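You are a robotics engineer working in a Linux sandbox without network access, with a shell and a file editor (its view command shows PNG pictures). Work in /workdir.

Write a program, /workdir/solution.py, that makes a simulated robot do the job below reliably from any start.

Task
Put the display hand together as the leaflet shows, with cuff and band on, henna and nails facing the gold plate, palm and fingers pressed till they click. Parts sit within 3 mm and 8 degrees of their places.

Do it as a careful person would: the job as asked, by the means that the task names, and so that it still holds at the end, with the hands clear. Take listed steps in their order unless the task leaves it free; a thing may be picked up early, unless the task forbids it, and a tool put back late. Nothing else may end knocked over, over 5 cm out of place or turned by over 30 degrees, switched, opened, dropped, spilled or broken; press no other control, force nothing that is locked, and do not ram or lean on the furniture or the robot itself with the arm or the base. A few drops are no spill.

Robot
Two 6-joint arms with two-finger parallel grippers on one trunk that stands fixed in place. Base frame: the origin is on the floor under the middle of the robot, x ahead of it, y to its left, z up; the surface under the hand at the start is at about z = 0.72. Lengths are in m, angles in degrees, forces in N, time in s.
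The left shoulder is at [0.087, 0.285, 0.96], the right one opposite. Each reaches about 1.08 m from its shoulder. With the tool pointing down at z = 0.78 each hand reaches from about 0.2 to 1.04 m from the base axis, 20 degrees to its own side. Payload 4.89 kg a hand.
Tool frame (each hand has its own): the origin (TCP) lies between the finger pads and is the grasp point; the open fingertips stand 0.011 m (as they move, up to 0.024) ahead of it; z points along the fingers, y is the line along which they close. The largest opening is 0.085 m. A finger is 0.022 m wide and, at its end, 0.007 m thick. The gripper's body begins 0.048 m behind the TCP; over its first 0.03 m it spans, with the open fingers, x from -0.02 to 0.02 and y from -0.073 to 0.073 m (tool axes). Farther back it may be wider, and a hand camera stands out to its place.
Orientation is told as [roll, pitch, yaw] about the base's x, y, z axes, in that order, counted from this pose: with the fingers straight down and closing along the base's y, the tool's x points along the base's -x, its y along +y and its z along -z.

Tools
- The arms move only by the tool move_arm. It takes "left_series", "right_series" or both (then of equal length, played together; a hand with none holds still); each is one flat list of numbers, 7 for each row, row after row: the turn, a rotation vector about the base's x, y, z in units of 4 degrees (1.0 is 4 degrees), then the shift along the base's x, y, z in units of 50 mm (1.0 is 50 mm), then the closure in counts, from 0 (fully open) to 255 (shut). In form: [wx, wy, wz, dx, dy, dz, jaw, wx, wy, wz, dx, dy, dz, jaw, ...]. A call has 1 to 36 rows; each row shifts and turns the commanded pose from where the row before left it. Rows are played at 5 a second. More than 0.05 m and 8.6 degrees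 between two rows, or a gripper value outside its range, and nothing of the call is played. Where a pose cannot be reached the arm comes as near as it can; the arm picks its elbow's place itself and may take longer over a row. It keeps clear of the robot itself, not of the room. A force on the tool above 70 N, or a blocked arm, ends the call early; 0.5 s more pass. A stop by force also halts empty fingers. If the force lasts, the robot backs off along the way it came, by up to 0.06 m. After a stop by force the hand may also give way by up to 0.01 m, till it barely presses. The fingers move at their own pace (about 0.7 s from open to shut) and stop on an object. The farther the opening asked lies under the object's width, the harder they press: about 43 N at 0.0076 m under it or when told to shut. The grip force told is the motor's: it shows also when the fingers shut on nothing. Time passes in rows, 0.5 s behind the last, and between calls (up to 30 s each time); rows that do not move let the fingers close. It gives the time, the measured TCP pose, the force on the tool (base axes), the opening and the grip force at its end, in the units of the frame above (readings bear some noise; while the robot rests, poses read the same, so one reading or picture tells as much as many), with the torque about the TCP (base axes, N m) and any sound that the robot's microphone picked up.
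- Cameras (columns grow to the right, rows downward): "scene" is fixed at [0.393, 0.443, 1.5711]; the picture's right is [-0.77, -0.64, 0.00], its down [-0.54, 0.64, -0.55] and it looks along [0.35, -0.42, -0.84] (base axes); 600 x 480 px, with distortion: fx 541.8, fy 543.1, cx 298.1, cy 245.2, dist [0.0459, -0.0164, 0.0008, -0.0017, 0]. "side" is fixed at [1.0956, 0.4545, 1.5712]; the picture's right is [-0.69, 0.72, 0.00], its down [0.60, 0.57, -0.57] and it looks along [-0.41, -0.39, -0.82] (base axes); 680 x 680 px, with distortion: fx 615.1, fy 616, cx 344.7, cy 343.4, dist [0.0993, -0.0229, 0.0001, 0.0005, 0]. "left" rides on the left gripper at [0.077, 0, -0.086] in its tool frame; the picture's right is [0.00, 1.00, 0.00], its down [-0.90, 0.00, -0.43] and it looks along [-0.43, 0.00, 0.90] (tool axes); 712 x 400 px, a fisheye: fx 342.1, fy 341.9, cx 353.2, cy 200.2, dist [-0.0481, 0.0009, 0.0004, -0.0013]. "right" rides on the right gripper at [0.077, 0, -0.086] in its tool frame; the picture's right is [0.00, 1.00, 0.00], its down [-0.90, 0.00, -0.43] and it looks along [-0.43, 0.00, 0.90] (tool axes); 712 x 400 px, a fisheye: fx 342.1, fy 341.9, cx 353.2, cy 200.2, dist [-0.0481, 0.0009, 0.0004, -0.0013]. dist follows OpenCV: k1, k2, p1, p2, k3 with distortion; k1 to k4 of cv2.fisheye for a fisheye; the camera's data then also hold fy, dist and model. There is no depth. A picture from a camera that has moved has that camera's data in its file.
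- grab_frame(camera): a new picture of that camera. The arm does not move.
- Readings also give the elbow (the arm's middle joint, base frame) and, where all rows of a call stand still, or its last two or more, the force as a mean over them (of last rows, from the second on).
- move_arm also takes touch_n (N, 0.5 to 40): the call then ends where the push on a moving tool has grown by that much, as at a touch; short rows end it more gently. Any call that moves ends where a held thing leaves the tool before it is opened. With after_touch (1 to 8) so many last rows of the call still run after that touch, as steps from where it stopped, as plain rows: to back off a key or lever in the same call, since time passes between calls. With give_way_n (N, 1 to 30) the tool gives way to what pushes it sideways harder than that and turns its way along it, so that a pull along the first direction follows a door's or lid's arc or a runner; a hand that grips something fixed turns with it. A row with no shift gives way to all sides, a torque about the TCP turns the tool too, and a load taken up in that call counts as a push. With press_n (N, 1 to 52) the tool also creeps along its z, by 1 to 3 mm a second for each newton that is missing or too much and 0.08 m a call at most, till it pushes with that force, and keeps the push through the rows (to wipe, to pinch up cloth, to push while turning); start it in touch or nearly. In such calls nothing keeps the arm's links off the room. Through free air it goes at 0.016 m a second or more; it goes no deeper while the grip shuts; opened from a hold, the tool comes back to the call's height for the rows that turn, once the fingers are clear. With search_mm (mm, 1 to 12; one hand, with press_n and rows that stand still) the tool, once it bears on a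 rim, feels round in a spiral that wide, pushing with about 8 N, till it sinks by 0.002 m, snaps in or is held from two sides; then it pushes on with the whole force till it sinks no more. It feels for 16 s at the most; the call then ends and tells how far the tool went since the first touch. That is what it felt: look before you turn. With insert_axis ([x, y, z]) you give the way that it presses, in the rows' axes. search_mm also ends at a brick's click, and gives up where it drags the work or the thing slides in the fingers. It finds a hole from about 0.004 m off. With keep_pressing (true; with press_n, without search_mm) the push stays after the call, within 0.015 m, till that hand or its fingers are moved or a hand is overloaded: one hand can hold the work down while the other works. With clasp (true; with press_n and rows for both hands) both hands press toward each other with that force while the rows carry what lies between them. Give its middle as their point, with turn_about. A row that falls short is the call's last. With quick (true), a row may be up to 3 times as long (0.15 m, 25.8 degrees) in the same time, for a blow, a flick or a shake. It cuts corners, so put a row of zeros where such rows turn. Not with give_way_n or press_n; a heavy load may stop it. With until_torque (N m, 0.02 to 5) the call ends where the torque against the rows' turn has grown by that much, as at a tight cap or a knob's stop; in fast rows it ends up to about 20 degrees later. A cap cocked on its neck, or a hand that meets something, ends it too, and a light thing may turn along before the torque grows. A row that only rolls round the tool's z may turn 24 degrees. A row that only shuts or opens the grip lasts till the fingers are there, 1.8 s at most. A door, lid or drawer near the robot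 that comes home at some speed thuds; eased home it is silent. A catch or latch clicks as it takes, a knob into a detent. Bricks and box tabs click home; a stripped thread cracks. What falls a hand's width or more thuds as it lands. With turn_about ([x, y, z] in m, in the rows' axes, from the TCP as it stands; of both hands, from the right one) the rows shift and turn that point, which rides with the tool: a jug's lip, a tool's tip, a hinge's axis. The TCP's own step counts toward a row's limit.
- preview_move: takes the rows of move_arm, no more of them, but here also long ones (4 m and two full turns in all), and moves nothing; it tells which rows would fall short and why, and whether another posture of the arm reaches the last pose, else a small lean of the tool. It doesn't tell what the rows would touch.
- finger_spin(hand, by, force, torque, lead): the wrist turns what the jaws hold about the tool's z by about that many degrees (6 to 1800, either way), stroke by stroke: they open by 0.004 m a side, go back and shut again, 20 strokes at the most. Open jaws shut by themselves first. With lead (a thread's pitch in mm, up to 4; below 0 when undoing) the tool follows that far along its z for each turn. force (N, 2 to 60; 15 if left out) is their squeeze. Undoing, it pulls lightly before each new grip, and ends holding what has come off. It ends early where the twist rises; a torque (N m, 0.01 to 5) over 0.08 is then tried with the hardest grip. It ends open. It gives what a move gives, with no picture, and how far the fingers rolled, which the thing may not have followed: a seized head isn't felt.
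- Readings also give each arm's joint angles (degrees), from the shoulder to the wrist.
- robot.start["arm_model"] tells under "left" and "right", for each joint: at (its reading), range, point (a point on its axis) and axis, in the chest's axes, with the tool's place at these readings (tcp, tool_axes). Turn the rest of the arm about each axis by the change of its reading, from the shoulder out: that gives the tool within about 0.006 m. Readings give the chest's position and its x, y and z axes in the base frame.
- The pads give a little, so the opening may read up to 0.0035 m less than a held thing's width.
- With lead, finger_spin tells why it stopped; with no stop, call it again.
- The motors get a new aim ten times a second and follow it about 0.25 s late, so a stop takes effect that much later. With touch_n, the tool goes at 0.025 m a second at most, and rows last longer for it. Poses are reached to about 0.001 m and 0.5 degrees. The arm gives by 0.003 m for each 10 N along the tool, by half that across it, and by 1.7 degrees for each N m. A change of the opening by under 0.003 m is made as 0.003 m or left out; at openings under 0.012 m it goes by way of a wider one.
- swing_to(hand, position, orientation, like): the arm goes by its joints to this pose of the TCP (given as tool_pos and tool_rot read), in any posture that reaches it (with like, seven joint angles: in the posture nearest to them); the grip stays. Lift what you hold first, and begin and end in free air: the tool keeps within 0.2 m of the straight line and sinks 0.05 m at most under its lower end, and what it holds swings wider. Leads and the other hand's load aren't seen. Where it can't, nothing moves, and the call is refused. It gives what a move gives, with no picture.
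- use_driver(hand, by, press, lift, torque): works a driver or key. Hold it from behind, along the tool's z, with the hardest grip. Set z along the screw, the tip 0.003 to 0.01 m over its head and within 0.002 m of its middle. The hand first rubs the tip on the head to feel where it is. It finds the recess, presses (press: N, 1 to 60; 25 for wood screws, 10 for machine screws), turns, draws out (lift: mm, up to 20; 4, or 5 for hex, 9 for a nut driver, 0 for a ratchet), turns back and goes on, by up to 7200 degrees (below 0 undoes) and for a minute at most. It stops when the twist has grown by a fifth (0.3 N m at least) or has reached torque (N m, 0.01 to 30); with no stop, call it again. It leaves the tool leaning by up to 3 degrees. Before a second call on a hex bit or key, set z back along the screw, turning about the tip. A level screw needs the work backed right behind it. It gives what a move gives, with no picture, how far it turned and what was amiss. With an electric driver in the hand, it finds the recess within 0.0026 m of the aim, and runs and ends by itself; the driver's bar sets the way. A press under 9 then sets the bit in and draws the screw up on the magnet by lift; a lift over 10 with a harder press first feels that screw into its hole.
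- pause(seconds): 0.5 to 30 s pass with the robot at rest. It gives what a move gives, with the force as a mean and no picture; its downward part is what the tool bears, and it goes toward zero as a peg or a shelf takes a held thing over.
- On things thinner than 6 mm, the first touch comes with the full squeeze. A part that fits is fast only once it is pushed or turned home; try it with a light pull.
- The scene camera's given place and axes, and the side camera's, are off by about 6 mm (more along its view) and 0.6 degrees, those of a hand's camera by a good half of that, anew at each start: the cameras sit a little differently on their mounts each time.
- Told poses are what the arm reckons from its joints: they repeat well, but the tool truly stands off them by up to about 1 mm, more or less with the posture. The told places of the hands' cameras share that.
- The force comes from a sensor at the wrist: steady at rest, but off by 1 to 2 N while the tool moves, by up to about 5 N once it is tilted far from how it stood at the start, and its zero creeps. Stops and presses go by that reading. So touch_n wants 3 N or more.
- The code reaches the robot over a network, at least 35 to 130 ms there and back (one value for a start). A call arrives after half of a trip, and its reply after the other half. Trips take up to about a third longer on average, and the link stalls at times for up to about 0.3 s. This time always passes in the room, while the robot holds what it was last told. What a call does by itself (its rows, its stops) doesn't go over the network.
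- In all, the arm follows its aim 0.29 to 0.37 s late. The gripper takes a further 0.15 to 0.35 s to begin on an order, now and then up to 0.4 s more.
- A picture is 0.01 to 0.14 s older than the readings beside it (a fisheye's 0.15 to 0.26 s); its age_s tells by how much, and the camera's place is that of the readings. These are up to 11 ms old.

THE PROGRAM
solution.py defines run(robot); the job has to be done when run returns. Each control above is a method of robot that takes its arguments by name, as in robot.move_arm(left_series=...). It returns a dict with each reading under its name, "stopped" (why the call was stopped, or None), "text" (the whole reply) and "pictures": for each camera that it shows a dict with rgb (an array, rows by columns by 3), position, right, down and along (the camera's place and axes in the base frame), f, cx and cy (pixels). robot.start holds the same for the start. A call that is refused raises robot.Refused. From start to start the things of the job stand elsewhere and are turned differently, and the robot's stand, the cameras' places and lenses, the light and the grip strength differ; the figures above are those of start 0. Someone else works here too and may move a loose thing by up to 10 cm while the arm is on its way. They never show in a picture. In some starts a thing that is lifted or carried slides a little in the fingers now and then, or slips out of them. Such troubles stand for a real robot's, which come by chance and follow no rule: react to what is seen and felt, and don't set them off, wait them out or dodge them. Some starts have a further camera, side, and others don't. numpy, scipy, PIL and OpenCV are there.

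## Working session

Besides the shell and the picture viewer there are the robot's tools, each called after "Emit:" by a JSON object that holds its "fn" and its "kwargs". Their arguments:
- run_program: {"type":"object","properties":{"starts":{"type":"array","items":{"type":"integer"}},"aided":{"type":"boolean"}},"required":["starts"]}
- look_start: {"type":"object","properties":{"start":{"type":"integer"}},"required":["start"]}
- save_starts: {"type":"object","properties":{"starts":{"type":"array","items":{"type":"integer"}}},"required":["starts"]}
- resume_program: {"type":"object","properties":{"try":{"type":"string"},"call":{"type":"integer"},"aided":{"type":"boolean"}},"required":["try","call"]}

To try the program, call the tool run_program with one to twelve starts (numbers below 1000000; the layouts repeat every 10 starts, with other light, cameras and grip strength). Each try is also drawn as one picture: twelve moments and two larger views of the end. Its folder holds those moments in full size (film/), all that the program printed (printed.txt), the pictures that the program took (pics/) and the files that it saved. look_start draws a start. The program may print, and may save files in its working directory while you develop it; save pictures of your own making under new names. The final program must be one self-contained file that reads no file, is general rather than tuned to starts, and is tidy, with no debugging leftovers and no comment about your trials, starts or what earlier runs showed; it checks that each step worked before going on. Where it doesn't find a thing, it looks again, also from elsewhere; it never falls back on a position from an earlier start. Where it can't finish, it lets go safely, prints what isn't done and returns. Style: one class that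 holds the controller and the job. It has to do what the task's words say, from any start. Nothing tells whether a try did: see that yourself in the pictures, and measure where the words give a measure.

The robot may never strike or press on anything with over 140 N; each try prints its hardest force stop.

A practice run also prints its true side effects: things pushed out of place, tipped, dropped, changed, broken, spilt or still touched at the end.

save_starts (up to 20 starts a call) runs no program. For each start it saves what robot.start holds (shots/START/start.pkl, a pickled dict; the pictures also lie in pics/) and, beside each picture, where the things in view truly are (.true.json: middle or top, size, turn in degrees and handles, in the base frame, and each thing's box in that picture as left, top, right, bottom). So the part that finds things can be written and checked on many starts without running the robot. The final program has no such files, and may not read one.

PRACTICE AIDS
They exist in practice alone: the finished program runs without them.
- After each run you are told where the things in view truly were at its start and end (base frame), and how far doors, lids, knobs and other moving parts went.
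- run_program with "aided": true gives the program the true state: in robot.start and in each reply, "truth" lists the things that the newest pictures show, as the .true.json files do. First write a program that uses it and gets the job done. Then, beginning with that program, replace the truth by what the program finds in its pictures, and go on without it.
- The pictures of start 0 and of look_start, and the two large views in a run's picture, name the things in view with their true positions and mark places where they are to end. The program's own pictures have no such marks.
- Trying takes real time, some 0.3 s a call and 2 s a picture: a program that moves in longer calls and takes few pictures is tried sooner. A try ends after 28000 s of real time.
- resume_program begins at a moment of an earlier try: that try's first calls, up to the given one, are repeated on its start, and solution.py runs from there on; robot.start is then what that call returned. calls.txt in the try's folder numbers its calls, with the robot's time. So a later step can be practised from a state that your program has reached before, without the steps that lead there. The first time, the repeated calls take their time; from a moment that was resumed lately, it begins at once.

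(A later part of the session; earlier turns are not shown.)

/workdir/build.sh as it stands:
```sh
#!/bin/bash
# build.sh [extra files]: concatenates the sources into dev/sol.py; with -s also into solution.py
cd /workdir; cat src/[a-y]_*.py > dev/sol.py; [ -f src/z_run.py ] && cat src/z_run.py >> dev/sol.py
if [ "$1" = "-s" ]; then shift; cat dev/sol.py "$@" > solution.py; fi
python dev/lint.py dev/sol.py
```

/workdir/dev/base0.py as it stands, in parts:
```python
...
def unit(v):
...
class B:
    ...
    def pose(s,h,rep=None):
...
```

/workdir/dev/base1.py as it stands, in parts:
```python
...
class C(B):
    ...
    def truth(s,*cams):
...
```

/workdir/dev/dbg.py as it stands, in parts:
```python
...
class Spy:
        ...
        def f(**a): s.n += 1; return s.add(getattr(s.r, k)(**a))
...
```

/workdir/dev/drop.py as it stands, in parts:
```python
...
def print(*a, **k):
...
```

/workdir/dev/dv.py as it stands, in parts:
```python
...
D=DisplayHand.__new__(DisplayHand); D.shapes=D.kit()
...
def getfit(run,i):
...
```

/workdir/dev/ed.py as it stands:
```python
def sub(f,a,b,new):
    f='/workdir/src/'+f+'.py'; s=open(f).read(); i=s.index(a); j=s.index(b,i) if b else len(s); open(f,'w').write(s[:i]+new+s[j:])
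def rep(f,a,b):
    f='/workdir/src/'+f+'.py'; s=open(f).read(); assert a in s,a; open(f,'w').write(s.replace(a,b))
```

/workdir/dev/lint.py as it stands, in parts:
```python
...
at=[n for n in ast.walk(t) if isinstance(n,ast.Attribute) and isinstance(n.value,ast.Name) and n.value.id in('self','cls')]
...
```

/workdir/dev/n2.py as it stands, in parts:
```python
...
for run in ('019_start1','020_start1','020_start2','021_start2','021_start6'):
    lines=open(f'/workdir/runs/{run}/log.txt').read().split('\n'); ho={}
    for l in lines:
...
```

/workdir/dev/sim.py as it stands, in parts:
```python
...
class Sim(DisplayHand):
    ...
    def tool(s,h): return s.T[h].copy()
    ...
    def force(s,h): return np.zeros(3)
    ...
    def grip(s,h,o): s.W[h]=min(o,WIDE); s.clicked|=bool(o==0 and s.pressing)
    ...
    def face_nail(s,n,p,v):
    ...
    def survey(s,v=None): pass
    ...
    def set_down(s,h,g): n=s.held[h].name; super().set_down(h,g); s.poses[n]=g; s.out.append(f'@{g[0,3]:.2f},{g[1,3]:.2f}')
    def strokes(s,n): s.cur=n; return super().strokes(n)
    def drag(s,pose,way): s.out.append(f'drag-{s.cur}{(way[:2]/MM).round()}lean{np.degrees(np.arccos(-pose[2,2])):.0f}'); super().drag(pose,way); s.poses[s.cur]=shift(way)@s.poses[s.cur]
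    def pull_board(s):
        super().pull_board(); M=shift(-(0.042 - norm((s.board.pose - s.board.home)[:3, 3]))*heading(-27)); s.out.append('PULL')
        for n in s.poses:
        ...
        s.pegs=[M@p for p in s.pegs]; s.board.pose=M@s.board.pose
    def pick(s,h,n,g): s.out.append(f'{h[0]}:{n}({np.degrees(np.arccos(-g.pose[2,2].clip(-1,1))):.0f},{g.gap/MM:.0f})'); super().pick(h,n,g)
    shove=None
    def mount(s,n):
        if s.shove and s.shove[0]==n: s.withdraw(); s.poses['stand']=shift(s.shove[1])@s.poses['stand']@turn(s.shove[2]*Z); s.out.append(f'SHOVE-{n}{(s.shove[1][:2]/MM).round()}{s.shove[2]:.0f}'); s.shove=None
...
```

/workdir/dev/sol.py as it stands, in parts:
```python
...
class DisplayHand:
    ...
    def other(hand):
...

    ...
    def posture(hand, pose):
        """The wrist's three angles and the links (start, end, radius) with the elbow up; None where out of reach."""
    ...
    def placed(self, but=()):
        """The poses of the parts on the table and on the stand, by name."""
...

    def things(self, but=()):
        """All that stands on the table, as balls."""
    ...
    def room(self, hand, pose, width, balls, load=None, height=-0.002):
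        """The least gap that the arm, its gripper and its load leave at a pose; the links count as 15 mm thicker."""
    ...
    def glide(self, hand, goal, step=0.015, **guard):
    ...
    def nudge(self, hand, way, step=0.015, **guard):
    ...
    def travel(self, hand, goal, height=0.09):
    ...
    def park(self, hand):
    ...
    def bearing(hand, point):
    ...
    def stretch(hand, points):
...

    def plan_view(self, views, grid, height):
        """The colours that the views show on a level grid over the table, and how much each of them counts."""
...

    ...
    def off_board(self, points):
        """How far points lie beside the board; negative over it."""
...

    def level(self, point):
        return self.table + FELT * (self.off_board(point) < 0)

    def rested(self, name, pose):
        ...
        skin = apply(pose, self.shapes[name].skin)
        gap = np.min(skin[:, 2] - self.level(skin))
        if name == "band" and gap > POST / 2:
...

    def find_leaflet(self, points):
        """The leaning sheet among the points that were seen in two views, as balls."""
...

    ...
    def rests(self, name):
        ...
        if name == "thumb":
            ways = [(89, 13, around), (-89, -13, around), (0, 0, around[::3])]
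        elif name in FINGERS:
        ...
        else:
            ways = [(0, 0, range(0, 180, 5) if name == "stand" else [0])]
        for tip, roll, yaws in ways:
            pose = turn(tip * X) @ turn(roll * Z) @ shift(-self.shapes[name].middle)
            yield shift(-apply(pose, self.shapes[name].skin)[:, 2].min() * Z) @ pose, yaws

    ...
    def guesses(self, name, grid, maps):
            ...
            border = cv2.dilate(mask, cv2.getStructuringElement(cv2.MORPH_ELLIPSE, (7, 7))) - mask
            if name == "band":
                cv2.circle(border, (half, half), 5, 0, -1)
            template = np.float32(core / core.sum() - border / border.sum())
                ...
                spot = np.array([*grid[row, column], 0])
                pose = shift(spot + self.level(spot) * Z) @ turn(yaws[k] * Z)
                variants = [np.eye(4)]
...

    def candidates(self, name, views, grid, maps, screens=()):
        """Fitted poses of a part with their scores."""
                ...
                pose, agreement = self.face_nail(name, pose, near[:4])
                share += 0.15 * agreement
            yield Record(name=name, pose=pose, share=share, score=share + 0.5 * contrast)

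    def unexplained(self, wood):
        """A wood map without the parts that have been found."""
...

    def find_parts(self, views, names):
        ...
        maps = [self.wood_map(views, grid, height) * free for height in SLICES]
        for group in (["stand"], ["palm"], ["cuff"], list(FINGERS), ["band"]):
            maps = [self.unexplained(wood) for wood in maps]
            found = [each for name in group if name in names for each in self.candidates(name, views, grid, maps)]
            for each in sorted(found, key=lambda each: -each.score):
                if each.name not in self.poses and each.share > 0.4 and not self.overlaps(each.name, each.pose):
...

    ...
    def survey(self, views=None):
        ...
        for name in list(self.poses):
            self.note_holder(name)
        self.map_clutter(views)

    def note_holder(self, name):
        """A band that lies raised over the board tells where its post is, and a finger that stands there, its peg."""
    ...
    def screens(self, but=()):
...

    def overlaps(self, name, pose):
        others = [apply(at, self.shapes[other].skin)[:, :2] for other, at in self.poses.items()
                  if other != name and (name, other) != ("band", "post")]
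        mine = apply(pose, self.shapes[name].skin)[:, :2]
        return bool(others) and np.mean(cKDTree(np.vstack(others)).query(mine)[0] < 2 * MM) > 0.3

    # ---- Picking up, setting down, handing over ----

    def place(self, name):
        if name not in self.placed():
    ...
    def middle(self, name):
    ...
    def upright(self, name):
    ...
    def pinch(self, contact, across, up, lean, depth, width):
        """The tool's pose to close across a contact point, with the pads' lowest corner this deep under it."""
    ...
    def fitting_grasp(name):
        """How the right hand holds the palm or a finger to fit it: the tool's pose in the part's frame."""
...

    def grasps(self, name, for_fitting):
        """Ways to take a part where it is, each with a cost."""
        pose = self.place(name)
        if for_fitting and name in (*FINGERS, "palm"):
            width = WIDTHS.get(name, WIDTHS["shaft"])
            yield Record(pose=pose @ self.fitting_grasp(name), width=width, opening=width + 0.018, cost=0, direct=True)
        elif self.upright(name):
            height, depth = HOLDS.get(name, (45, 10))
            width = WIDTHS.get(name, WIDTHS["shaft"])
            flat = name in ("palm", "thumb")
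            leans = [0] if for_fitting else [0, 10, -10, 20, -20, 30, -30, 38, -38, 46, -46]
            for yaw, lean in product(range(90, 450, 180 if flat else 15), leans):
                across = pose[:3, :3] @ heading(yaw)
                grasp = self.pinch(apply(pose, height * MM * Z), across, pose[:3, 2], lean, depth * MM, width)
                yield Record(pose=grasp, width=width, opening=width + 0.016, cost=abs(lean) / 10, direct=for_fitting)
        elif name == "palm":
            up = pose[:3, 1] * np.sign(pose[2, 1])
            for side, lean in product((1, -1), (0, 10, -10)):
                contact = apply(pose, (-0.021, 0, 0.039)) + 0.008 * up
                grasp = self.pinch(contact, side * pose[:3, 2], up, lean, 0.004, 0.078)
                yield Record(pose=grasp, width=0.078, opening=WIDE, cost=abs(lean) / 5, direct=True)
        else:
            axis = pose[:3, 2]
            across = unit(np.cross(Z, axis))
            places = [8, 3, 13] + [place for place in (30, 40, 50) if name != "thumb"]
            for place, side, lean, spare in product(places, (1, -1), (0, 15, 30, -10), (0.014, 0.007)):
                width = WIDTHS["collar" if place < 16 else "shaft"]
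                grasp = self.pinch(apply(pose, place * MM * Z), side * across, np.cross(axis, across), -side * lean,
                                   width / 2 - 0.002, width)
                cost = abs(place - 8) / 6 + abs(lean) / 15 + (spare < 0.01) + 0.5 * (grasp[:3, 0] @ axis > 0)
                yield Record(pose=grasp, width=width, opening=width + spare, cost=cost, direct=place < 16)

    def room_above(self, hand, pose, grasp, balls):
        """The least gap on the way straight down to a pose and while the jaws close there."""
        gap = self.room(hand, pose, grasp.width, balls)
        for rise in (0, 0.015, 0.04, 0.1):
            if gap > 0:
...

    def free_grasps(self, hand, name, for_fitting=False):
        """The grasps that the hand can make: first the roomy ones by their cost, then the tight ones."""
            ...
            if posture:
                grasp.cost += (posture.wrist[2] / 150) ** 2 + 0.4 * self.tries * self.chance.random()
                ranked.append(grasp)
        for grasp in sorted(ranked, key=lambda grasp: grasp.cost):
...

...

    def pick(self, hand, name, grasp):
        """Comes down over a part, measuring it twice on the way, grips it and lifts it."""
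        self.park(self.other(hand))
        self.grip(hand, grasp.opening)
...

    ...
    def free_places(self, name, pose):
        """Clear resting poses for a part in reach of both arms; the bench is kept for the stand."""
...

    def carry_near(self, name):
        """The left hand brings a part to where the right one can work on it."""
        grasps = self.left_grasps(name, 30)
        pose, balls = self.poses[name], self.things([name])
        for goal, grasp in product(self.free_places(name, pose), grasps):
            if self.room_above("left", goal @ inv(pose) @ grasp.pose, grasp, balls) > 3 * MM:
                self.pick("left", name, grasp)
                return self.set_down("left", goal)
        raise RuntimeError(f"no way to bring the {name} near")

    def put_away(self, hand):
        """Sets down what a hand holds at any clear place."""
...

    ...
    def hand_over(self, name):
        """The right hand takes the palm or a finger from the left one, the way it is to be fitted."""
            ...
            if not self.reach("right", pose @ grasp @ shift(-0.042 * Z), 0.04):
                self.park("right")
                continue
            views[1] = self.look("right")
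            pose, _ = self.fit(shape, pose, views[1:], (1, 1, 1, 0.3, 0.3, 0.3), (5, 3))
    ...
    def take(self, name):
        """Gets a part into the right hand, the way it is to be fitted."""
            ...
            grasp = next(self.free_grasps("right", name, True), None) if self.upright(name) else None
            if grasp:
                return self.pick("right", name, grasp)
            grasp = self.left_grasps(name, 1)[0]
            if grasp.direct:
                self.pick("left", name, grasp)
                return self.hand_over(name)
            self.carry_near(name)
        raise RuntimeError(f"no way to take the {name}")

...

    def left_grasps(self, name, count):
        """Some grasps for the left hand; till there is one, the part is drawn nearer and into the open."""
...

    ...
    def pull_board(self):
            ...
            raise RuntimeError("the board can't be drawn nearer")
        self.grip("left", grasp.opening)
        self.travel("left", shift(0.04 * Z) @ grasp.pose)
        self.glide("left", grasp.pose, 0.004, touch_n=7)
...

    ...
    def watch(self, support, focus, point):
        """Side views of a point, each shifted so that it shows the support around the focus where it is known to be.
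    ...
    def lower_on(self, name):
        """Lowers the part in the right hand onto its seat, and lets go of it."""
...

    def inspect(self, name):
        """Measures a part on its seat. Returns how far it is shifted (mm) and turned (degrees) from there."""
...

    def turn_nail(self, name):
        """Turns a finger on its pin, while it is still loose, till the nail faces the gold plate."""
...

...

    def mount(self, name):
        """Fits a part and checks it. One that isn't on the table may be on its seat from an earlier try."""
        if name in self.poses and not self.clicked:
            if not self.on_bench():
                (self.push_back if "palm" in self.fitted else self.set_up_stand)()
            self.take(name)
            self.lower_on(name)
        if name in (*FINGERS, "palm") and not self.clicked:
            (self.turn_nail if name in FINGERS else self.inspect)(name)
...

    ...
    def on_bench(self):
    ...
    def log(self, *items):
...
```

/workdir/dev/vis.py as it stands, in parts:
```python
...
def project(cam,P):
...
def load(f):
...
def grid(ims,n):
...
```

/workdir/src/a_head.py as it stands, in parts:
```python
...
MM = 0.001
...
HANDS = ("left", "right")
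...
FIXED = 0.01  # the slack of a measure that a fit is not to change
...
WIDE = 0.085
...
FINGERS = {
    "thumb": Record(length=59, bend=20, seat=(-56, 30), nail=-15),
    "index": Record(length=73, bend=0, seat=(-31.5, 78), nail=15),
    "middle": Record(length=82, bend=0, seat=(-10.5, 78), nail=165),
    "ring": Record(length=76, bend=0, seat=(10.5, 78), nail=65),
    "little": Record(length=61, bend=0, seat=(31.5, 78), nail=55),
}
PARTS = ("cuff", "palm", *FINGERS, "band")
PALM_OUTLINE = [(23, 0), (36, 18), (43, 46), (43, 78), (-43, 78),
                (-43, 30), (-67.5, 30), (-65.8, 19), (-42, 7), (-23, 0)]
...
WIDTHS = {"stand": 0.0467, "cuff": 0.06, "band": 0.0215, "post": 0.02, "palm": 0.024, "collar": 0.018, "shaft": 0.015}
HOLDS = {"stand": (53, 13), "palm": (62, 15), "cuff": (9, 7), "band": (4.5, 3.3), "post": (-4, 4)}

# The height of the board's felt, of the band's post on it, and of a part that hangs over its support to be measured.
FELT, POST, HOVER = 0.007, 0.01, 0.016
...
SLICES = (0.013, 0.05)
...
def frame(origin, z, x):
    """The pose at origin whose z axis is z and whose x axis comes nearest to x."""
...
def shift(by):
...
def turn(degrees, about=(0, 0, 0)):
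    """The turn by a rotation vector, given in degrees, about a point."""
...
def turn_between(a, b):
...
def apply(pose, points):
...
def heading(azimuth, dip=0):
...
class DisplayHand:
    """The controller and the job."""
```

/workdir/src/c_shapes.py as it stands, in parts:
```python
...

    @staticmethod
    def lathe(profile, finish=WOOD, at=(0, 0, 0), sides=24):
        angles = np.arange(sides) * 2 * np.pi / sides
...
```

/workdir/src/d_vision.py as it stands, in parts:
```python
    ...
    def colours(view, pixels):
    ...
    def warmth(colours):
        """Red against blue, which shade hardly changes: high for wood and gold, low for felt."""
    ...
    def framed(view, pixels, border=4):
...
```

View /workdir/w/a.png

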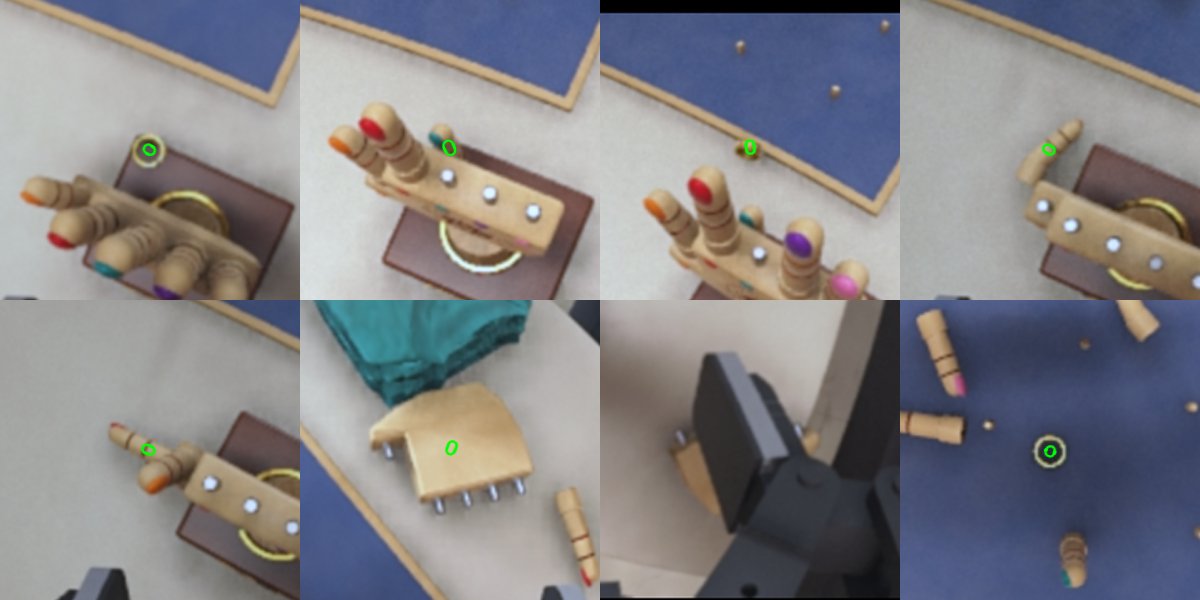

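```bash
cd /workdir
cd dev && cat > g1.py <<'E'
from dv import *
import re
def samples(name,pose,views,screens):
    sh=D.shapes[name]; r=sh.high[0]; h=sh.high[2]; out=[]
    a=np.radians(np.arange(0,360,10)); ring=lambda r,z: np.column_stack([r*np.cos(a),r*np.sin(a),np.full(len(a),z)])
    for v in views:
        P=apply(pose,np.vstack([ring(r-1.1*MM,h),ring(r,.25*h),ring(r,.75*h)])); px=D.project(v,P)
        ok=D.framed(v,px)&~D.hidden(v.pose[:3,3],P,np.vstack([v.screens,apply(pose,sh.triangles),*screens]))
        out.append(D.colours(v,px[:,None])[ok,0])
    return np.vstack(out)
def hue(c): return np.log((c[:,::2]+12)/(c[:,1:2]+12))
if __name__=='__main__':
  R={}
  for d in sorted(glob.glob('/workdir/runs/02[34]*')):
    run=d.split('/')[-1]; L=[l.split() for l in open(d+'/log.txt')]; seen={}
    for l in L:
        k=None
        if l[2]=='stand': k='survey'
        if l[2]=='seated' and l[3] in('band','cuff','little','palm'): k=l[3]
        if not k or seen.get(k,0)>=2: continue
        seen[k]=seen.get(k,0)+1; f=getfit(run,int(l[1][1:])); T=f.truth
        def add(tag,name,pose,views,scr=()):
            c=samples(name,pose,views,scr)
            if len(c)>5: h=hue(c); R.setdefault(tag,[]).append([np.mean(-h[:,1]-2.5*h[:,0]>0.03),*np.median(h,0)])
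        if k=='survey':
            b=np.array(T['band']['centre']); near=lambda c: sorted([v for v in f.views if D.framed(v,D.project(v,c),15)],key=lambda v:norm(v.pose[:3,3]-c))[:4]
            if b[2]<.745 and T['band']['tilt']<5:
                p,s=D.fit(D.shapes['band'],shift(b-.004*Z),near(b),(2,2,1,1,1,1),(4,3)); add('onpost' if b[0]>1 else 'felt','band',p,near(b))
            if b[0]<.9 and 'post' in f.poses and norm(f.poses['post'][:2,3]-(1.04,.09))<.004:
                g=f.poses['post']
                for z in (0,-.01): p,s=D.fit(D.shapes['band'],shift(z*Z)@g,near(g[:3,3]),(4,4,2,4,4,8),(7,4,3)); add(f'bare{z}','band',p,near(g[:3,3]))
        elif k in('band','cuff'):
            sup='ring' if k=='band' else 'stand'; add('seat'+k,k,f.pose,f.views,[apply(f.pose@shift(-(.016 if k=='band' else .02)*Z),D.shapes[sup].triangles)])
        elif k=='little': p=f.pose; p=shift((.021,0,.016))@p; add('emptyband','band',p,f.views,[apply(p@shift(-.016*Z),D.shapes['ring'].triangles)])
  for k,v in R.items(): v=np.array(v); print(k,len(v),'min',v.min(0),'med',np.median(v,0),'max',v.max(0))
E
python g1.py; cd ..; python - <<'E'
import glob,re,numpy as np
N={};S={}
for d in sorted(glob.glob('runs/02[234]*')):
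    L=[re.sub(r'[\[\]]',' ',l).split() for l in open(d+'/log.txt')]
    for i,w in enumerate(L):
        if w[2]=='nail' and L[i-1][2]=='nail': N.setdefault(w[3],[]).append((float(L[i-1][4]),float(w[4]),max(map(float,L[i-2][-10:-3]))))
for k,v in N.items(): v=np.array(v); print(k,len(v),*[np.sort(v[:,j])[:5].round(2) for j in range(3)])
E
```

```text
onpost 9 min [ 0.03  0.07 -0.23] med [ 0.12  0.1  -0.15] max [ 0.38  0.12 -0.11]
seatcuff 18 min [ 0.12  0.31 -0.53] med [ 0.24  0.38 -0.4 ] max [ 0.4   0.48 -0.32]
emptyband 32 min [ 0.    0.14 -0.24] med [ 0.02  0.18 -0.17] max [ 0.12  0.24 -0.1 ]
seatband 13 min [ 0.14  0.19 -0.47] med [ 0.19  0.22 -0.41] max [ 0.26  0.26 -0.37]
felt 26 min [ 0.16 -0.03 -0.18] med [ 0.57  0.02 -0.14] max [ 0.99  0.07 -0.07]
bare0 26 min [0.   0.03 0.  ] med [0.   0.06 0.03] max [0.   0.08 0.04]
bare-0.01 26 min [ 0.    0.04 -0.01] med [0.   0.06 0.01] max [0.   0.08 0.02]
thumb 32 [0.04 0.17 0.42 0.43 0.46] [0.02 0.16 0.3  0.37 0.58] [0.36 0.44 0.44 0.46 0.46]
index 30 [0.62 0.72 0.75 0.77 0.82] [0.85 0.86 0.87 0.89 0.9 ] [0.48 0.5  0.51 0.51 0.51]
ring 21 [0.81 0.87 0.91 0.91 0.91] [0.69 0.9  0.92 0.94 0.94] [0.45 0.55 0.56 0.58 0.59]
little 26 [0.71 0.84 0.84 0.89 0.89] [0.79 0.9  0.93 0.93 0.94] [0.44 0.54 0.54 0.55 0.57]
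middle 4 [0.62 0.94 0.96 0.98] [0.92 0.95 0.96 0.96] [0.61 0.62 0.64 0.73]
```

```bash
cd /workdir/dev && cat > g2.py <<'E'
from g1 import *
R={}; ims=[]
yel=lambda c: -np.median(hue(c)[:,1])
for d in sorted(glob.glob('/workdir/runs/02[34]*')):
    run=d.split('/')[-1]; L=[l.split() for l in open(d+'/log.txt')]; n=0
    for l in L:
        if l[2]=='stand' and n<3:
            n+=1; f=getfit(run,int(l[1][1:])); b=np.array(f.truth['band']['centre']); near=lambda c: sorted([v for v in f.views if D.framed(v,D.project(v,c),15)],key=lambda v:norm(v.pose[:3,3]-c))[:4]
            if 'post' in f.poses and norm(f.poses['post'][:2,3]-(1.04,.09))<.004 and b[0]<.9 or b[0]>1.02:
                g=shift((1.04,.09,.737)); p,s=D.fit(D.shapes['band'],g,near(g[:3,3]),(4,4,2,4,4,8),(7,4,3)); R.setdefault(('bare','on')[int(b[0]>1)],[]).append([s,(p[2,3]-.737)/MM,yel(samples('band',p,near(g[:3,3]),()))])
        if l[2]=='confirm' and l[3]=='band':
            f=getfit(run,int(l[1][1:])); b=np.array(f.truth['band']['centre']); ok=norm(b[:2]-f.pose[:2,3])<.005
            R.setdefault('close '+('true' if ok else 'false')+(' post' if f.pose[0,3]>.95 else ''),[]).append([float(l[-1]),(f.pose[2,3]-.737)/MM,yel(samples('band',f.pose,f.views[-1:],()))])
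for k,v in R.items(): v=np.array(v); print(k,len(v),'min',v.min(0),'med',np.median(v,0),'max',v.max(0))
E
python g2.py
```

```text
on 9 min [0.55 0.05 0.11] med [0.63 0.38 0.15] max [0.67 1.1  0.22]
close true post 38 min [ 0.53 -1.15  0.21] med [ 0.66 -0.18  0.29] max [0.75 0.86 0.38]
close true 42 min [  0.37 -11.52   0.12] med [  0.72 -10.06   0.32] max [ 0.82 -9.21  0.39]
bare 38 min [ 0.41 -5.97 -0.06] med [ 0.44 -3.31 -0.03] max [ 0.49 -0.72 -0.01]
close false post 14 min [  0.36 -11.11  -0.14] med [  0.51 -10.04   0.08] max [ 0.77 -8.8   0.19]
```

```bash
cd /workdir/dev && cat > g3.py <<'E'
from g1 import *
R={}
yel=lambda c: -np.median(hue(c)[:,1])
for d in sorted(glob.glob('/workdir/runs/023*')):
    run=d.split('/')[-1]; L=[l.split() for l in open(d+'/log.txt')]; done=set()
    for l in L:
        if l[2] not in('seated','refit'): continue
        n=l[3]
        if (l[2],n) in done: continue
        if l[2]=='refit' and n!='cuff': continue
        done.add((l[2],n)); f=getfit(run,int(l[1][1:])); S=f.poses['stand']; P=S@shift(.066*Z)
        seat=lambda n: S@shift(.02*Z) if n=='cuff' else P if n=='palm' else seat('ring')@shift(.016*Z) if n=='band' else P@shift(np.insert(FINGERS[n].seat,1,0)*MM)
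        todo=[('empty','cuff')] if l[2]=='refit' else [('full',n)]+([('empty',PARTS[PARTS.index(n)+1])] if n!='band' else [])
        for tag,m in todo:
            scr=[apply(S,D.shapes['stand'].triangles)]+[apply(seat(k),D.shapes[k].triangles) for k in PARTS[:PARTS.index(m)]]
            p,s=D.fit(D.shapes[m],seat(m),f.views,(2,2,2,FIXED,FIXED,8),screens=scr)
            R.setdefault((m,tag),[]).append([s,norm((p-seat(m))[:3,3])/MM,yel(samples(m,p,f.views,scr)) if m in('cuff','band') else 0])
for k,v in sorted(R.items()): v=np.array(v); print(k,len(v),'min',v.min(0),'max',v.max(0))
E
python g3.py
```

```text
('band', 'empty') 9 min [0.22 3.19 0.  ] max [0.3  6.39 0.22]
('band', 'full') 9 min [0.46 0.49 0.38] max [0.52 1.96 0.46]
('cuff', 'empty') 9 min [0.1  2.53 0.03] max [0.14 6.   0.14]
('cuff', 'full') 9 min [0.68 0.68 0.32] max [0.73 1.58 0.5 ]
('index', 'empty') 9 min [0.11 2.07 0.  ] max [0.19 4.87 0.  ]
('index', 'full') 9 min [0.66 1.12 0.  ] max [0.77 1.96 0.  ]
('little', 'empty') 9 min [0.05 1.86 0.  ] max [0.12 7.24 0.  ]
('little', 'full') 9 min [0.58 1.77 0.  ] max [0.71 2.31 0.  ]
('middle', 'empty') 9 min [0.12 2.01 0.  ] max [0.14 5.79 0.  ]
('middle', 'full') 9 min [0.67 1.18 0.  ] max [0.75 2.02 0.  ]
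('palm', 'empty') 9 min [0.1  1.15 0.  ] max [0.18 7.11 0.  ]
('palm', 'full') 9 min [0.58 1.4  0.  ] max [0.61 1.8  0.  ]
('ring', 'empty') 9 min [0.07 0.58 0.  ] max [0.15 7.49 0.  ]
('ring', 'full') 9 min [0.64 1.3  0.  ] max [0.75 1.79 0.  ]
('thumb', 'empty') 9 min [0.06 1.4  0.  ] max [0.13 4.65 0.  ]
('thumb', 'full') 9 min [0.63 1.07 0.  ] max [0.74 2.39 0.  ]
```

```bash
cd /workdir && grep -H 'nail thumb 0\.[0-3]' runs/02[234]*/log.txt | cut -c1-80; cp -r src /workdir/w/src_023; cd dev && python - <<'E'
from ed import *
# ---- finder
sub('h_find','    def plan_view','    @staticmethod\n    def grid','''    def plan_view(self, views, grid, height, screens=()):
        """The colours that the views show on a level grid over the table, and how much each of them counts."""
        points = np.dstack([grid, np.full(grid.shape[:2], self.table + height)])
        colours, weights = [], []
        for view in views:
            eye, pixels = view.pose[:3, 3], self.project(view, points)
            steepness = unit(eye - points)[..., 2]
            seen = self.framed(view, pixels) & (steepness > 0.5)
            batches, triangles = np.array_split(points[seen], 20), np.vstack([view.screens, *screens])
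            seen[seen] = ~np.concatenate([self.hidden(eye, batch, triangles) for batch in batches])
            colours.append(self.colours(view, pixels))
            weights.append(seen * steepness ** 2 + 1e-9)
        return np.array(colours), np.array(weights)

    def wood_map(self, views, grid, height, least=0.04):
        """Near 1 where all views show wood or gold at that height, near 0 over felt and bare table."""
        colours, weights = self.plan_view(views, grid, height)
        wood = np.clip((self.warmth(colours) - least) / 0.22, 0.03, 1)
        return (np.average(np.sqrt(wood), 0, weights) ** 2 * (weights.sum(0) > 0.01)).astype(np.float32)

    def base_map(self, views, grid, height):
        """The same over the stand's base, which is as warm as the parts but darker; 0 beside it."""
        over = self.over_base(np.dstack([grid, grid[..., 0]]))
        colours, weights = self.plan_view(views, grid[over][None], height + BASE - FELT, self.screens())
        green, wood = colours[..., 1], np.zeros(over.shape, np.float32)
        light = np.clip(green / np.percentile(green, 30, axis=2, keepdims=True) - 1.3, 0, 1)
        wood[over] = np.average(light, 0, weights) * (weights.sum(0) > 0.01)
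        return wood

''')
sub('h_find','    def level(self','    def find_leaflet','''    def over_base(self, points):
        if "stand" not in self.poses:
            return np.zeros(np.shape(points)[:-1], bool)
        return (np.abs(apply(inv(self.poses["stand"]), points)[..., :2]) < self.shapes["stand"].high[:2]).all(-1)

    def level(self, name, points):
        """The height of what a part would rest on at these points: table, felt or the stand's base."""
        return self.table + FELT * (self.off_board(points) < 0) + BASE * (name != "stand") * self.over_base(points)

    def rested(self, name, pose):
        """The pose, set upright and raised or lowered onto its support where it is all but so."""
        shape = self.shapes[name]
        levels = self.level(name, apply(pose, shape.skin))
        if np.ptp(levels) > 0:
            return pose
        if pose[2, 2] > 0.997:
            pose = frame(apply(pose, shape.middle), Z, pose[:3, 0]) @ shift(-shape.middle)
        gap = apply(pose, shape.skin)[:, 2].min() - levels[0]
        if name == "band" and gap > POST / 2:
            gap -= POST
        return shift(-gap * Z) @ pose if abs(gap) < 3 * MM else pose

''')
rep('h_find','ways = [(89, 13, around), (-89, -13, around), (0, 0, around[::3])]','ways = [(89, 13, around), (-89, -13, around), (110, -90, around), (0, 0, around[::3])]')
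rep('h_find','''        else:
            ways = [(0, 0, range(0, 180, 5) if name == "stand" else [0])]
''','''        elif name in HOOPS:
            ways = [(0, 0, [0]), (90, 0, around[:18])]
        else:
            ways = [(0, 0, range(0, 180, 5) if name == "stand" else [0])]
''')
rep('h_find','''            if name == "band":
                cv2.circle''','''            if name == "band" and rest[2, 2] > 0.9:
                cv2.circle''')
rep('h_find','self.level(spot)','self.level(name, spot)')
rep('h_find','''                if name == "band":
                    variants.append(shift(0.01 * Z))''','''                if name == "band" and rest[2, 2] > 0.9:
                    variants.append(shift(POST * Z))''')
rep('h_find','''                share += 0.15 * agreement
''','''                share += 0.15 * agreement
            elif name == "band" and share > 0.35:
                share *= self.gilded(pose, near[:4])
''')
rep('h_find','''    def unexplained''','''    def gilded(self, pose, views):
        """Whether the views show gold where a band with this pose would be, which tells it from its bare post."""
        points, colours = apply(pose, self.shapes["band"].skin), []
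        for view in views:
            pixels = self.project(view, points)
            triangles = np.vstack([view.screens, apply(pose, self.shapes["band"].triangles)])
            seen = self.framed(view, pixels) & ~self.hidden(view.pose[:3, 3], points, triangles)
            colours += list(self.colours(view, pixels[None])[0, seen])
        return bool(colours) and np.median([(green + 12) / (blue + 12) for _, green, blue in colours]) > 1.035

    def unexplained''')
rep('h_find','''        for group in (["stand"], ["palm"], ["cuff"], list(FINGERS), ["band"]):
            maps = [self.unexplained(wood) for wood in maps]
            found = [each for name in group if name in names for each in self.candidates(name, views, grid, maps)]
''','''        base = [self.base_map(views, grid, height) if self.fitted else 0 for height in SLICES]
        for group in (["stand"], ["palm"], ["cuff"], list(FINGERS), ["band"]):
            left_over = [self.unexplained(wood) + on_base for wood, on_base in zip(maps, base)]
            found = [each for name in group if name in names
                     for each in self.candidates(name, views, grid, left_over, self.screens(self.poses))]
''')
sub('h_find','    def overlaps',None,'''    def overlaps(self, name, pose):
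        """Whether a part with this pose would take up the room of another one; lying on top of that is all right."""
        mine = apply(pose, self.shapes[name].skin)
        others = np.vstack([np.ones((1, 3)), *(apply(at, self.shapes[other].skin) for other, at in self.placed().items()
                                               if other != "post" or mine[:, 2].min() < at[2, 3] - 2 * MM)])
        others = others[(others[:, 2] > mine[:, 2].min() + 3 * MM) & (others[:, 2] < mine[:, 2].max() + 0.02)]
        return np.mean(cKDTree(others[:, :2]).query(mine[:, :2])[0] < 2 * MM) > 0.3

''')
rep('a_head','''PARTS = ("cuff", "palm", *FINGERS, "band")
''','''PARTS, HOOPS = ("cuff", "palm", *FINGERS, "band"), ("cuff", "band")
''')
sub('a_head',"# The height of the board's felt",'\n\n# Both','''# Heights: of the board's felt, of the band's post on it, of the stand's base, of a part that hangs over its support.
FELT, POST, BASE, HOVER = 0.007, 0.01, 0.02, 0.016''')
rep('i_handle','self.level(spot)','self.level(name, spot)')
rep('i_handle','self.level(skin)','self.level(name, skin)')
E
cd ..; ./build.sh; cat dev/t6.py
```

```text
runs/023_start39/log.txt:560 f56 nail thumb 0.3746 -0.398
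runs/024_start41/log.txt:400 f42 nail thumb 0.1666 8.498
runs/024_start41/log.txt:404 f43 nail thumb 0.1578 0.0005094
runs/024_start43/log.txt:578 f58 nail thumb 0.295 -11.26
runs/024_start48/log.txt:637 f66 nail thumb 0.04419 -4.547
runs/024_start48/log.txt:641 f67 nail thumb 0.01513 -0.03608
from dv import *
def setup(s):
    S=pickle.load(open(f'/workdir/runs/016_start{s}/survey.pkl','rb'))
    d=DisplayHand(Record(start=pickle.load(open(f'/workdir/shots/{s}/start.pkl','rb')))); d.reading=S['reading']; P=[]
    for h in HANDS:
        for v in S[h]: v.image=v.image.astype(np.float32)
        P.append(d.calibrate(h,S[h])); d.balance(h,S[h])
    return d,S,np.vstack(P),{key(t):t for t in S['truth'].values()}
if __name__=='__main__':
  for s in map(int,sys.argv[1:]):
    d,S,P,T=setup(s); t1=time.time()
    V=S['left']; d.leaflet=d.find_leaflet(P); d.survey(V); yw=lambda T:np.degrees(np.arctan2(T[1,0],T[0,0])).round()
    print(s,len(d.poses),'%.1fs'%(time.time()-t1),max(norm(apply(p,d.shapes[n].middle)-T[n]['centre'])/MM for n,p in d.poses.items() if n in T).round(1),'yaw',yw(d.poses['stand'])-T['stand']['yaw'],len(d.pegs),flush=True)
    d.robot=None; pickle.dump((d,S,T),open(f'/tmp/sv{s}.pkl','wb'))
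```

```bash
cd /workdir/dev && python - <<'E'
from ed import *
sub('h_find','    def overlaps',None,'''    def overlaps(self, name, pose):
        """Whether a part with this pose would take up the room of another thing; lying on top of that is all right."""
        mine = apply(pose, self.shapes[name].skin)
        others = np.vstack([mine[:0], *(apply(at, self.shapes[other].skin) for other, at in self.placed().items())])
        others = others[(others[:, 2] > mine[:, 2].min() + 3 * MM) & (others[:, 2] < mine[:, 2].max() + 0.02)]
        return np.mean(cKDTree(others[:, :2]).query(mine[:, :2])[0] < 2 * MM) > 0.3

''')
rep('h_find','green, wood = colours[..., 1], np','green, wood = colours[..., 1] + 1, np')
sub('i_handle','    def grasps(self','    def room_above','''    def grasps(self, name, for_fitting):
        """Ways to take a part where it is, each with a cost. A direct one leaves room for the fitting grasp."""
        pose = self.place(name)
        if for_fitting and name not in HOOPS:
            width = WIDTHS.get(name, WIDTHS["shaft"])
            yield Record(pose=pose @ self.fitting_grasp(name), width=width, opening=width + 0.018, cost=0, direct=True)
        elif self.upright(name):
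            height, depth = HOLDS.get(name, (45, 10))
            width = WIDTHS.get(name, WIDTHS["shaft"])
            flat = name in ("palm", "thumb")
            leans = [0] if for_fitting else [0, 10, -10, 20, -20, 30, -30, 38, -38, 46, -46]
            for yaw, lean in product(range(90, 450, 180 if flat else 15), leans):
                across = pose[:3, :3] @ heading(yaw)
                grasp = self.pinch(apply(pose, height * MM * Z), across, pose[:3, 2], lean, depth * MM, width)
                yield Record(pose=grasp, width=width, opening=width + 0.016, cost=abs(lean) / 10, direct=for_fitting)
        elif name == "palm":
            up = pose[:3, 1] * np.sign(pose[2, 1])
            for x, side, lean in product((-0.021, 0, 0.021), (1, -1), (0, 10, -10, 25, -25)):
                contact, direct = apply(pose, (x, 0, 0.039)) + 0.008 * up, x < 0 and abs(lean) <= 10
                grasp = self.pinch(contact, side * pose[:3, 2], up, lean, 0.004, 0.078)
                if x or abs(lean) <= 10:
                    yield Record(pose=grasp, width=0.078, opening=WIDE, cost=abs(lean) / 5 + 5 * (not direct),
                                 direct=direct)
        elif name in FINGERS:
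            ways = product((8, 3, 13, 30, 40, 50), (1, -1), (0, 15, 30, -10, -25, -40, 45), (0.014, 0.007))
            for place, side, lean, spare in ways:
                width = WIDTHS["collar" if place < 16 else "shaft"]
                bone = pose @ turn(-FINGERS[name].bend * (place > 16) * Y, 0.016 * Z)
                axis, direct = bone[:3, 2], place < 16 and -10 <= lean <= 30
                across = unit(np.cross(Z, axis))
                grasp = self.pinch(apply(bone, place * MM * Z), side * across, np.cross(axis, across), -side * lean,
                                   width / 2 - 0.002, width)
                cost = abs(place - 8) / 6 + abs(lean) / 15 + (spare < 0.01) + 0.5 * (grasp[:3, 0] @ axis > 0)
                yield Record(pose=grasp, width=width, opening=width + spare, cost=cost + 2 * (not direct), direct=direct)

''')
rep('i_handle','''                grasp = self.pinch(contact, side * pose[:3, 2], up, lean, 0.004, 0.078)
                if x or abs(lean) <= 10:
                    yield Record(pose=grasp, width=0.078, opening=WIDE, cost=abs(lean) / 5 + 5 * (not direct),
                                 direct=direct)
''','''                grasp = self.pinch(contact, side * pose[:3, 2], up, lean, 0.004, 0.078)
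                yield Record(pose=grasp, width=0.078, opening=WIDE, cost=abs(lean) / 5, direct=direct)
''')
rep('i_handle','cost=cost + 2 * (not direct), direct','cost=cost, direct')
rep('i_handle','''                grasp.cost += (posture.wrist[2] / 150) ** 2 + 0.4 * self.tries * self.chance.random()
''','''                grasp.hand = hand
                grasp.cost += (posture.wrist[2] / 150) ** 2 + 3 * (not grasp.direct)
                grasp.cost += 0.4 * self.tries * self.chance.random()
''')
rep('i_handle','''    def pick(self, hand, name, grasp):
        """Comes down over a part, measuring it twice on the way, grips it and lifts it."""
''','''    def pick(self, name, grasp):
        """Comes down over a part, measuring it twice on the way, grips it and lifts it."""
        hand = grasp.hand
''')
rep('i_handle','''        self.note_holder(name)
        del self.poses[name]
        self.nudge(hand, 0.03 * Z, 0.005)
''','''        if not self.nudge(hand, 0.03 * Z, 0.005, touch_n=30 if name == "stand" else 6):
            self.glide(hand, goal)
            raise RuntimeError(f"the {name} doesn't come loose")
        self.note_holder(name)
        del self.poses[name]
''')
sub('i_handle','    def carry_near','    def put_away','''    def carry_near(self, name):
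        """Brings a part to where both hands can work on it."""
        grasps = self.fetching_grasps(name, 30)
        pose, balls = self.poses[name], self.things([name])
        for goal, grasp in product(self.free_places(name, pose), grasps):
            if self.room_above(grasp.hand, goal @ inv(pose) @ grasp.pose, grasp, balls) > 3 * MM:
                self.pick(name, grasp)
                return self.set_down(grasp.hand, goal)
        raise RuntimeError(f"no way to bring the {name} near")

''')
sub('i_handle','            if grasp:\n                return self.pick','        raise RuntimeError(f"no way to take','''            if grasp:
                return self.pick(name, grasp)
            grasp = self.fetching_grasps(name, 1)[0]
            if grasp.direct and grasp.hand == "left":
                self.pick(name, grasp)
                return self.hand_over(name)
            self.carry_near(name)
''')
sub('i_handle','    def left_grasps','    def pull_board','''    def fetching_grasps(self, name, count):
        """Some grasps, by the left hand if it can; till there is one, the part is drawn nearer and into the open."""
        for _ in range(8):
            for hand in HANDS:
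                grasps = list(islice(self.free_grasps(hand, name), count))
                if grasps:
                    return grasps
            stroke = next((stroke for hand in HANDS for stroke in self.strokes(hand, name)), None)
            if stroke:
                self.drag(*stroke)
            elif self.stretch("left", self.middle(name)) > 1 and self.off_board(self.middle(name)) < 0:
                self.pull_board()
            else:
                break
            self.survey()
        raise RuntimeError(f"the {name} stays out of reach")

    def presses(self, hand, skin, balls):
        """Points on top of a part, each with a pose in which the shut fingertips can press on it."""
        top = skin[skin[:, 2] > skin[:, 2].max() - 1.5 * MM]
        cover = cKDTree(top).query_ball_point(top, 0.008, return_length=True)
        top = top[cover > 0.6 * cover.max()]
        for contact in top[::len(top) // 150 + 1]:
            for aside, lean in product((0, 60, -60, 120, -120, 180), (0, 35, 43, 50, -35)):
                pose = self.pinch(contact, heading(self.bearing(hand, contact) + 90 + aside), Z, -lean, 0, 0)
                if all(self.room(hand, shift(rise * Z) @ pose, 0, balls) > 2 * MM for rise in (0.03, 0)):
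                    yield contact, pose
                    break

    def strokes(self, hand, name):
        """Ways to drag a part under the fingertips, the best first: the hand, its pose as it touches, and the shift."""
        skin, balls = apply(self.place(name), self.shapes[name].skin), self.things([name])
        around = balls[(balls[:, 2] > self.level(name, skin).max() + MM) & (balls[:, 2] < skin[:, 2].max() + 0.01)]
        low, tall = cKDTree(around[:, :2]), cKDTree(balls[balls[:, 2] > self.table + 0.04, :2])
        presses = list(self.presses(hand, skin, balls))
        # A hoop on its edge can't be taken, but falls flat when its top is drawn along its axis.
        topple = self.place(name)[:3, 2] * (name in HOOPS and not self.upright(name))

        def unease(way):
            gap, headroom = (tree.query((skin + way)[::4, :2])[0].min() for tree in (low, tall))
            far = max(self.stretch("left", skin.mean(0) + way) - 0.85, 0)
            return far + 0.3 * max(0.03 - gap, 0) + 0.3 * max(0.08 - headroom, 0) - min(abs(way @ topple), 0.02), gap

        before, tightest = unease(np.zeros(3))
        ranked = []
        for azimuth in range(0, 360, 10):
            for length in np.arange(0.005, 0.125, 0.005):
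                after, gap = unease(length * heading(azimuth))
                if gap < min(tightest - MM, 0.005):
                    break
                for contact, pose in presses:
                    off_centre = norm((contact - skin.mean(0) - 0.012 * heading(azimuth))[:2])
                    gain = before - after - length * (0.05 + 300 * off_centre * length)
                    ranked.append((gain, pose, length * heading(azimuth)))
        for gain, pose, way in sorted(ranked, key=lambda each: -each[0])[:2000]:
            stops = (shift(share * way + rise * Z) @ pose for share, rise in product((1, 0.5), (0, 0.03)))
            if gain > MM and all(self.room(hand, stop, 0, balls) > 2 * MM for stop in stops):
                yield hand, pose, way

    def drag(self, hand, pose, way):
        self.park(self.other(hand))
        self.grip(hand, 0)
        self.travel(hand, shift(0.03 * Z) @ pose)
        self.glide(hand, shift(-0.005 * Z) @ pose, 0.002, touch_n=4)
        self.log("drag", (self.tool(hand) - pose)[:3, 3] / MM, way / MM, self.force(hand))
        self.nudge(hand, -0.004 * Z)
        self.nudge(hand, way, 0.005)
        self.log("dragged", (self.tool(hand) - pose)[:3, 3] / MM, self.force(hand))
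        self.nudge(hand, 0.035 * Z)

''')
rep('i_handle','''        self.grip("left", grasp.opening)
        self.travel("left", shift(0.04 * Z) @ grasp.pose)''','''        self.park("right")
        self.grip("left", grasp.opening)
        self.travel("left", shift(0.04 * Z) @ grasp.pose)''')
sub('k_job','    def inspect','    def turn_nail','''    def find_on_seat(self, name):
        """Looks for a part on its seat, and notes its pose if it is there."""
        shape, (support, seat) = self.shapes[name], self.seat(name)
        self.poses.setdefault(name, seat)
        views = self.watch(support, seat[:3, 3], apply(seat, (*shape.middle[:2], shape.high[2])))
        seat = self.seat(name)[1]
        pose, share = self.fit(shape, seat, views, (2, 2, 2, FIXED, FIXED, 8), screens=self.screens([name]))
        agreement = 1
        if name in FINGERS:
            pose, agreement = self.face_nail(name, pose, views)
        self.log("seated", name, pose, share, agreement, (pose - seat)[:3, 3] / MM, turn_between(seat, pose))
        if share > 0.37 and agreement > 0.25:
            self.poses[name] = frame(pose[:3, 3], Z, pose[:3, 0])
            return True
        if norm((self.poses[name] - seat)[:3, 3]) < 0.01:
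            del self.poses[name]
        return False

    def inspect(self, name):
        """Measures a part on its seat. Returns how far it is shifted (mm) and turned (degrees) from there."""
        if not self.find_on_seat(name):
            raise RuntimeError(f"the {name} is not to be seen on its seat")
        pose, seat = self.poses[name], self.seat(name)[1]
        return (pose - seat)[:3, 3] / MM, turn_between(seat, pose)

''')
sub('k_job','    def mount','        if name in (*FINGERS, "palm") and not self.clicked','''    def mount(self, name):
        """Fits a part and checks it. After some trouble it may be on its seat already."""
        if name in self.poses and not self.clicked and not self.on_bench():
            (self.push_back if "palm" in self.fitted else self.set_up_stand)()
        if not (self.tries and self.find_on_seat(name)):
            self.take(name)
            self.lower_on(name)
''')
rep('k_job','if name in (*FINGERS, "palm") and not self.clicked','if name not in HOOPS and not self.clicked')
s=open('sim.py').read()
s=s.replace("def strokes(s,n): s.cur=n; return super().strokes(n)","def strokes(s,h,n): s.cur=n; return super().strokes(h,n)").replace("def drag(s,pose,way): s.out.append(f'drag-","def drag(s,h,pose,way): s.out.append(f'{h[0]}drag-").replace("super().drag(pose,way)","super().drag(h,pose,way)").replace("def pick(s,h,n,g): s.out.append(f'{h[0]}:","def pick(s,n,g): s.out.append(f'{g.hand[0]}:").replace("super().pick(h,n,g)","super().pick(n,g)")
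open('sim.py','w').write(s)
E
cat > g4.py <<'E'
"""Replays surveys of run 024 offline and compares with the truth."""
from dv import *
import re
def replay(run,i):
    f=getfit(run,i); L=[l.split() for l in open(f'/workdir/runs/{run}/log.txt')]; call=[int(l[0]) for l in L if l[1]==f'f{i}'][0]
    st=max(n for n in (int(re.findall(r'state(\d+)',x)[0]) for x in glob.glob(f'/workdir/runs/{run}/state*.pkl')) if n<call)
    d=DisplayHand.__new__(DisplayHand); vars(d).update(pickle.load(open(f'/workdir/runs/{run}/state{st}.pkl','rb'))); d.shapes=D.shapes; d.poses=dict(f.poses); d.poses['stand']=f.guess
    d.found=[]; d.log=lambda *a: d.found.append(a); t=time.time(); d.survey(f.views); out=[]
    for n in PARTS:
        if n in d.fitted: continue
        T=f.truth[n]; e=norm(d.middle(n)-T['centre'])/MM if n in d.poses else 999; sh=[a[3] for a in d.found if a[1]==n]
        tilt=np.degrees(np.arccos(d.poses[n][2,2].clip(-1,1))) if n in d.poses else -1
        if e>3 or abs(tilt-T['tilt'])>8: out.append(f"{n} err {e:.0f} tilt {tilt:.0f}/{T['tilt']} at {T['centre']} share {np.round(sh,2)}")
    return d,f,f'{run[-2:]} f{i} {time.time()-t:.0f}s '+'; '.join(out)
if __name__=='__main__':
    for a in sys.argv[1:]:
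        s,i=a.split(':'); d,f,txt=replay(glob.glob(f'/workdir/runs/02*_start{s}')[0].split('/')[-1],int(i)); print(txt,flush=True); d.log=None; del d.log; d.shapes=None; pickle.dump(d,open(f'/tmp/rp{s}_{i}.pkl','wb'))
E
cd ..; ./build.sh; cd dev; echo 43:232 44:97 44:185 47:56 48:119 50:40 52:30 40:17 43:53 42:110 51:182 51:126 43:29 52:16 48:62 41:20| tr ' ' '\n' | OMP_NUM_THREADS=1 xargs -P2 -n8 python g4.py 2>&1 | tail -30
```

```text
  File "/workdir/dev/g4.py", line 8, in replay
    d.found=[]; d.log=lambda *a: d.found.append(a); t=time.time(); d.survey(f.views); out=[]
                                                                   ~~~~~~~~^^^^^^^^^
  File "/workdir/dev/sol.py", line 964, in survey
    self.find_parts(views, [name for name in PARTS if name not in self.fitted])
    ~~~~~~~~~~~~~~~^^^^^^^^^^^^^^^^^^^^^^^^^^^^^^^^^^^^^^^^^^^^^^^^^^^^^^^^^^^^
  File "/workdir/dev/sol.py", line 929, in find_parts
    base = [self.base_map(views, grid, height) if self.fitted else 0 for height in SLICES]
            ~~~~~~~~~~~~~^^^^^^^^^^^^^^^^^^^^^
  File "/workdir/dev/sol.py", line 745, in base_map
    wood[over] = np.average(light, 0, weights) * (weights.sum(0) > 0.01)
    ~~~~^^^^^^
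TypeError: NumPy boolean array indexing assignment requires a 0 or 1-dimensional input, input has 2 dimensions
Traceback (most recent call last):
  File "/workdir/dev/g4.py", line 17, in <module>
    s,i=a.split(':'); d,f,txt=replay(glob.glob(f'/workdir/runs/02*_start{s}')[0].split('/')[-1],int(i)); print(txt,flush=True); d.log=None; del d.log; d.shapes=None; pickle.dump(d,open(f'/tmp/rp{s}_{i}.pkl','wb'))
                              ~~~~~~^^^^^^^^^^^^^^^^^^^^^^^^^^^^^^^^^^^^^^^^^^^^^^^^^^^^^^^^^^^^^^^^^^^
  File "/workdir/dev/g4.py", line 8, in replay
    d.found=[]; d.log=lambda *a: d.found.append(a); t=time.time(); d.survey(f.views); out=[]
                                                                   ~~~~~~~~^^^^^^^^^
  File "/workdir/dev/sol.py", line 964, in survey
    self.find_parts(views, [name for name in PARTS if name not in self.fitted])
    ~~~~~~~~~~~~~~~^^^^^^^^^^^^^^^^^^^^^^^^^^^^^^^^^^^^^^^^^^^^^^^^^^^^^^^^^^^^
  File "/workdir/dev/sol.py", line 929, in find_parts
    base = [self.base_map(views, grid, height) if self.fitted else 0 for height in SLICES]
            ~~~~~~~~~~~~~^^^^^^^^^^^^^^^^^^^^^
  File "/workdir/dev/sol.py", line 745, in base_map
    wood[over] = np.average(light, 0, weights) * (weights.sum(0) > 0.01)
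    ~~~~^^^^^^
TypeError: NumPy boolean array indexing assignment requires a 0 or 1-dimensional input, input has 2 dimensions
```

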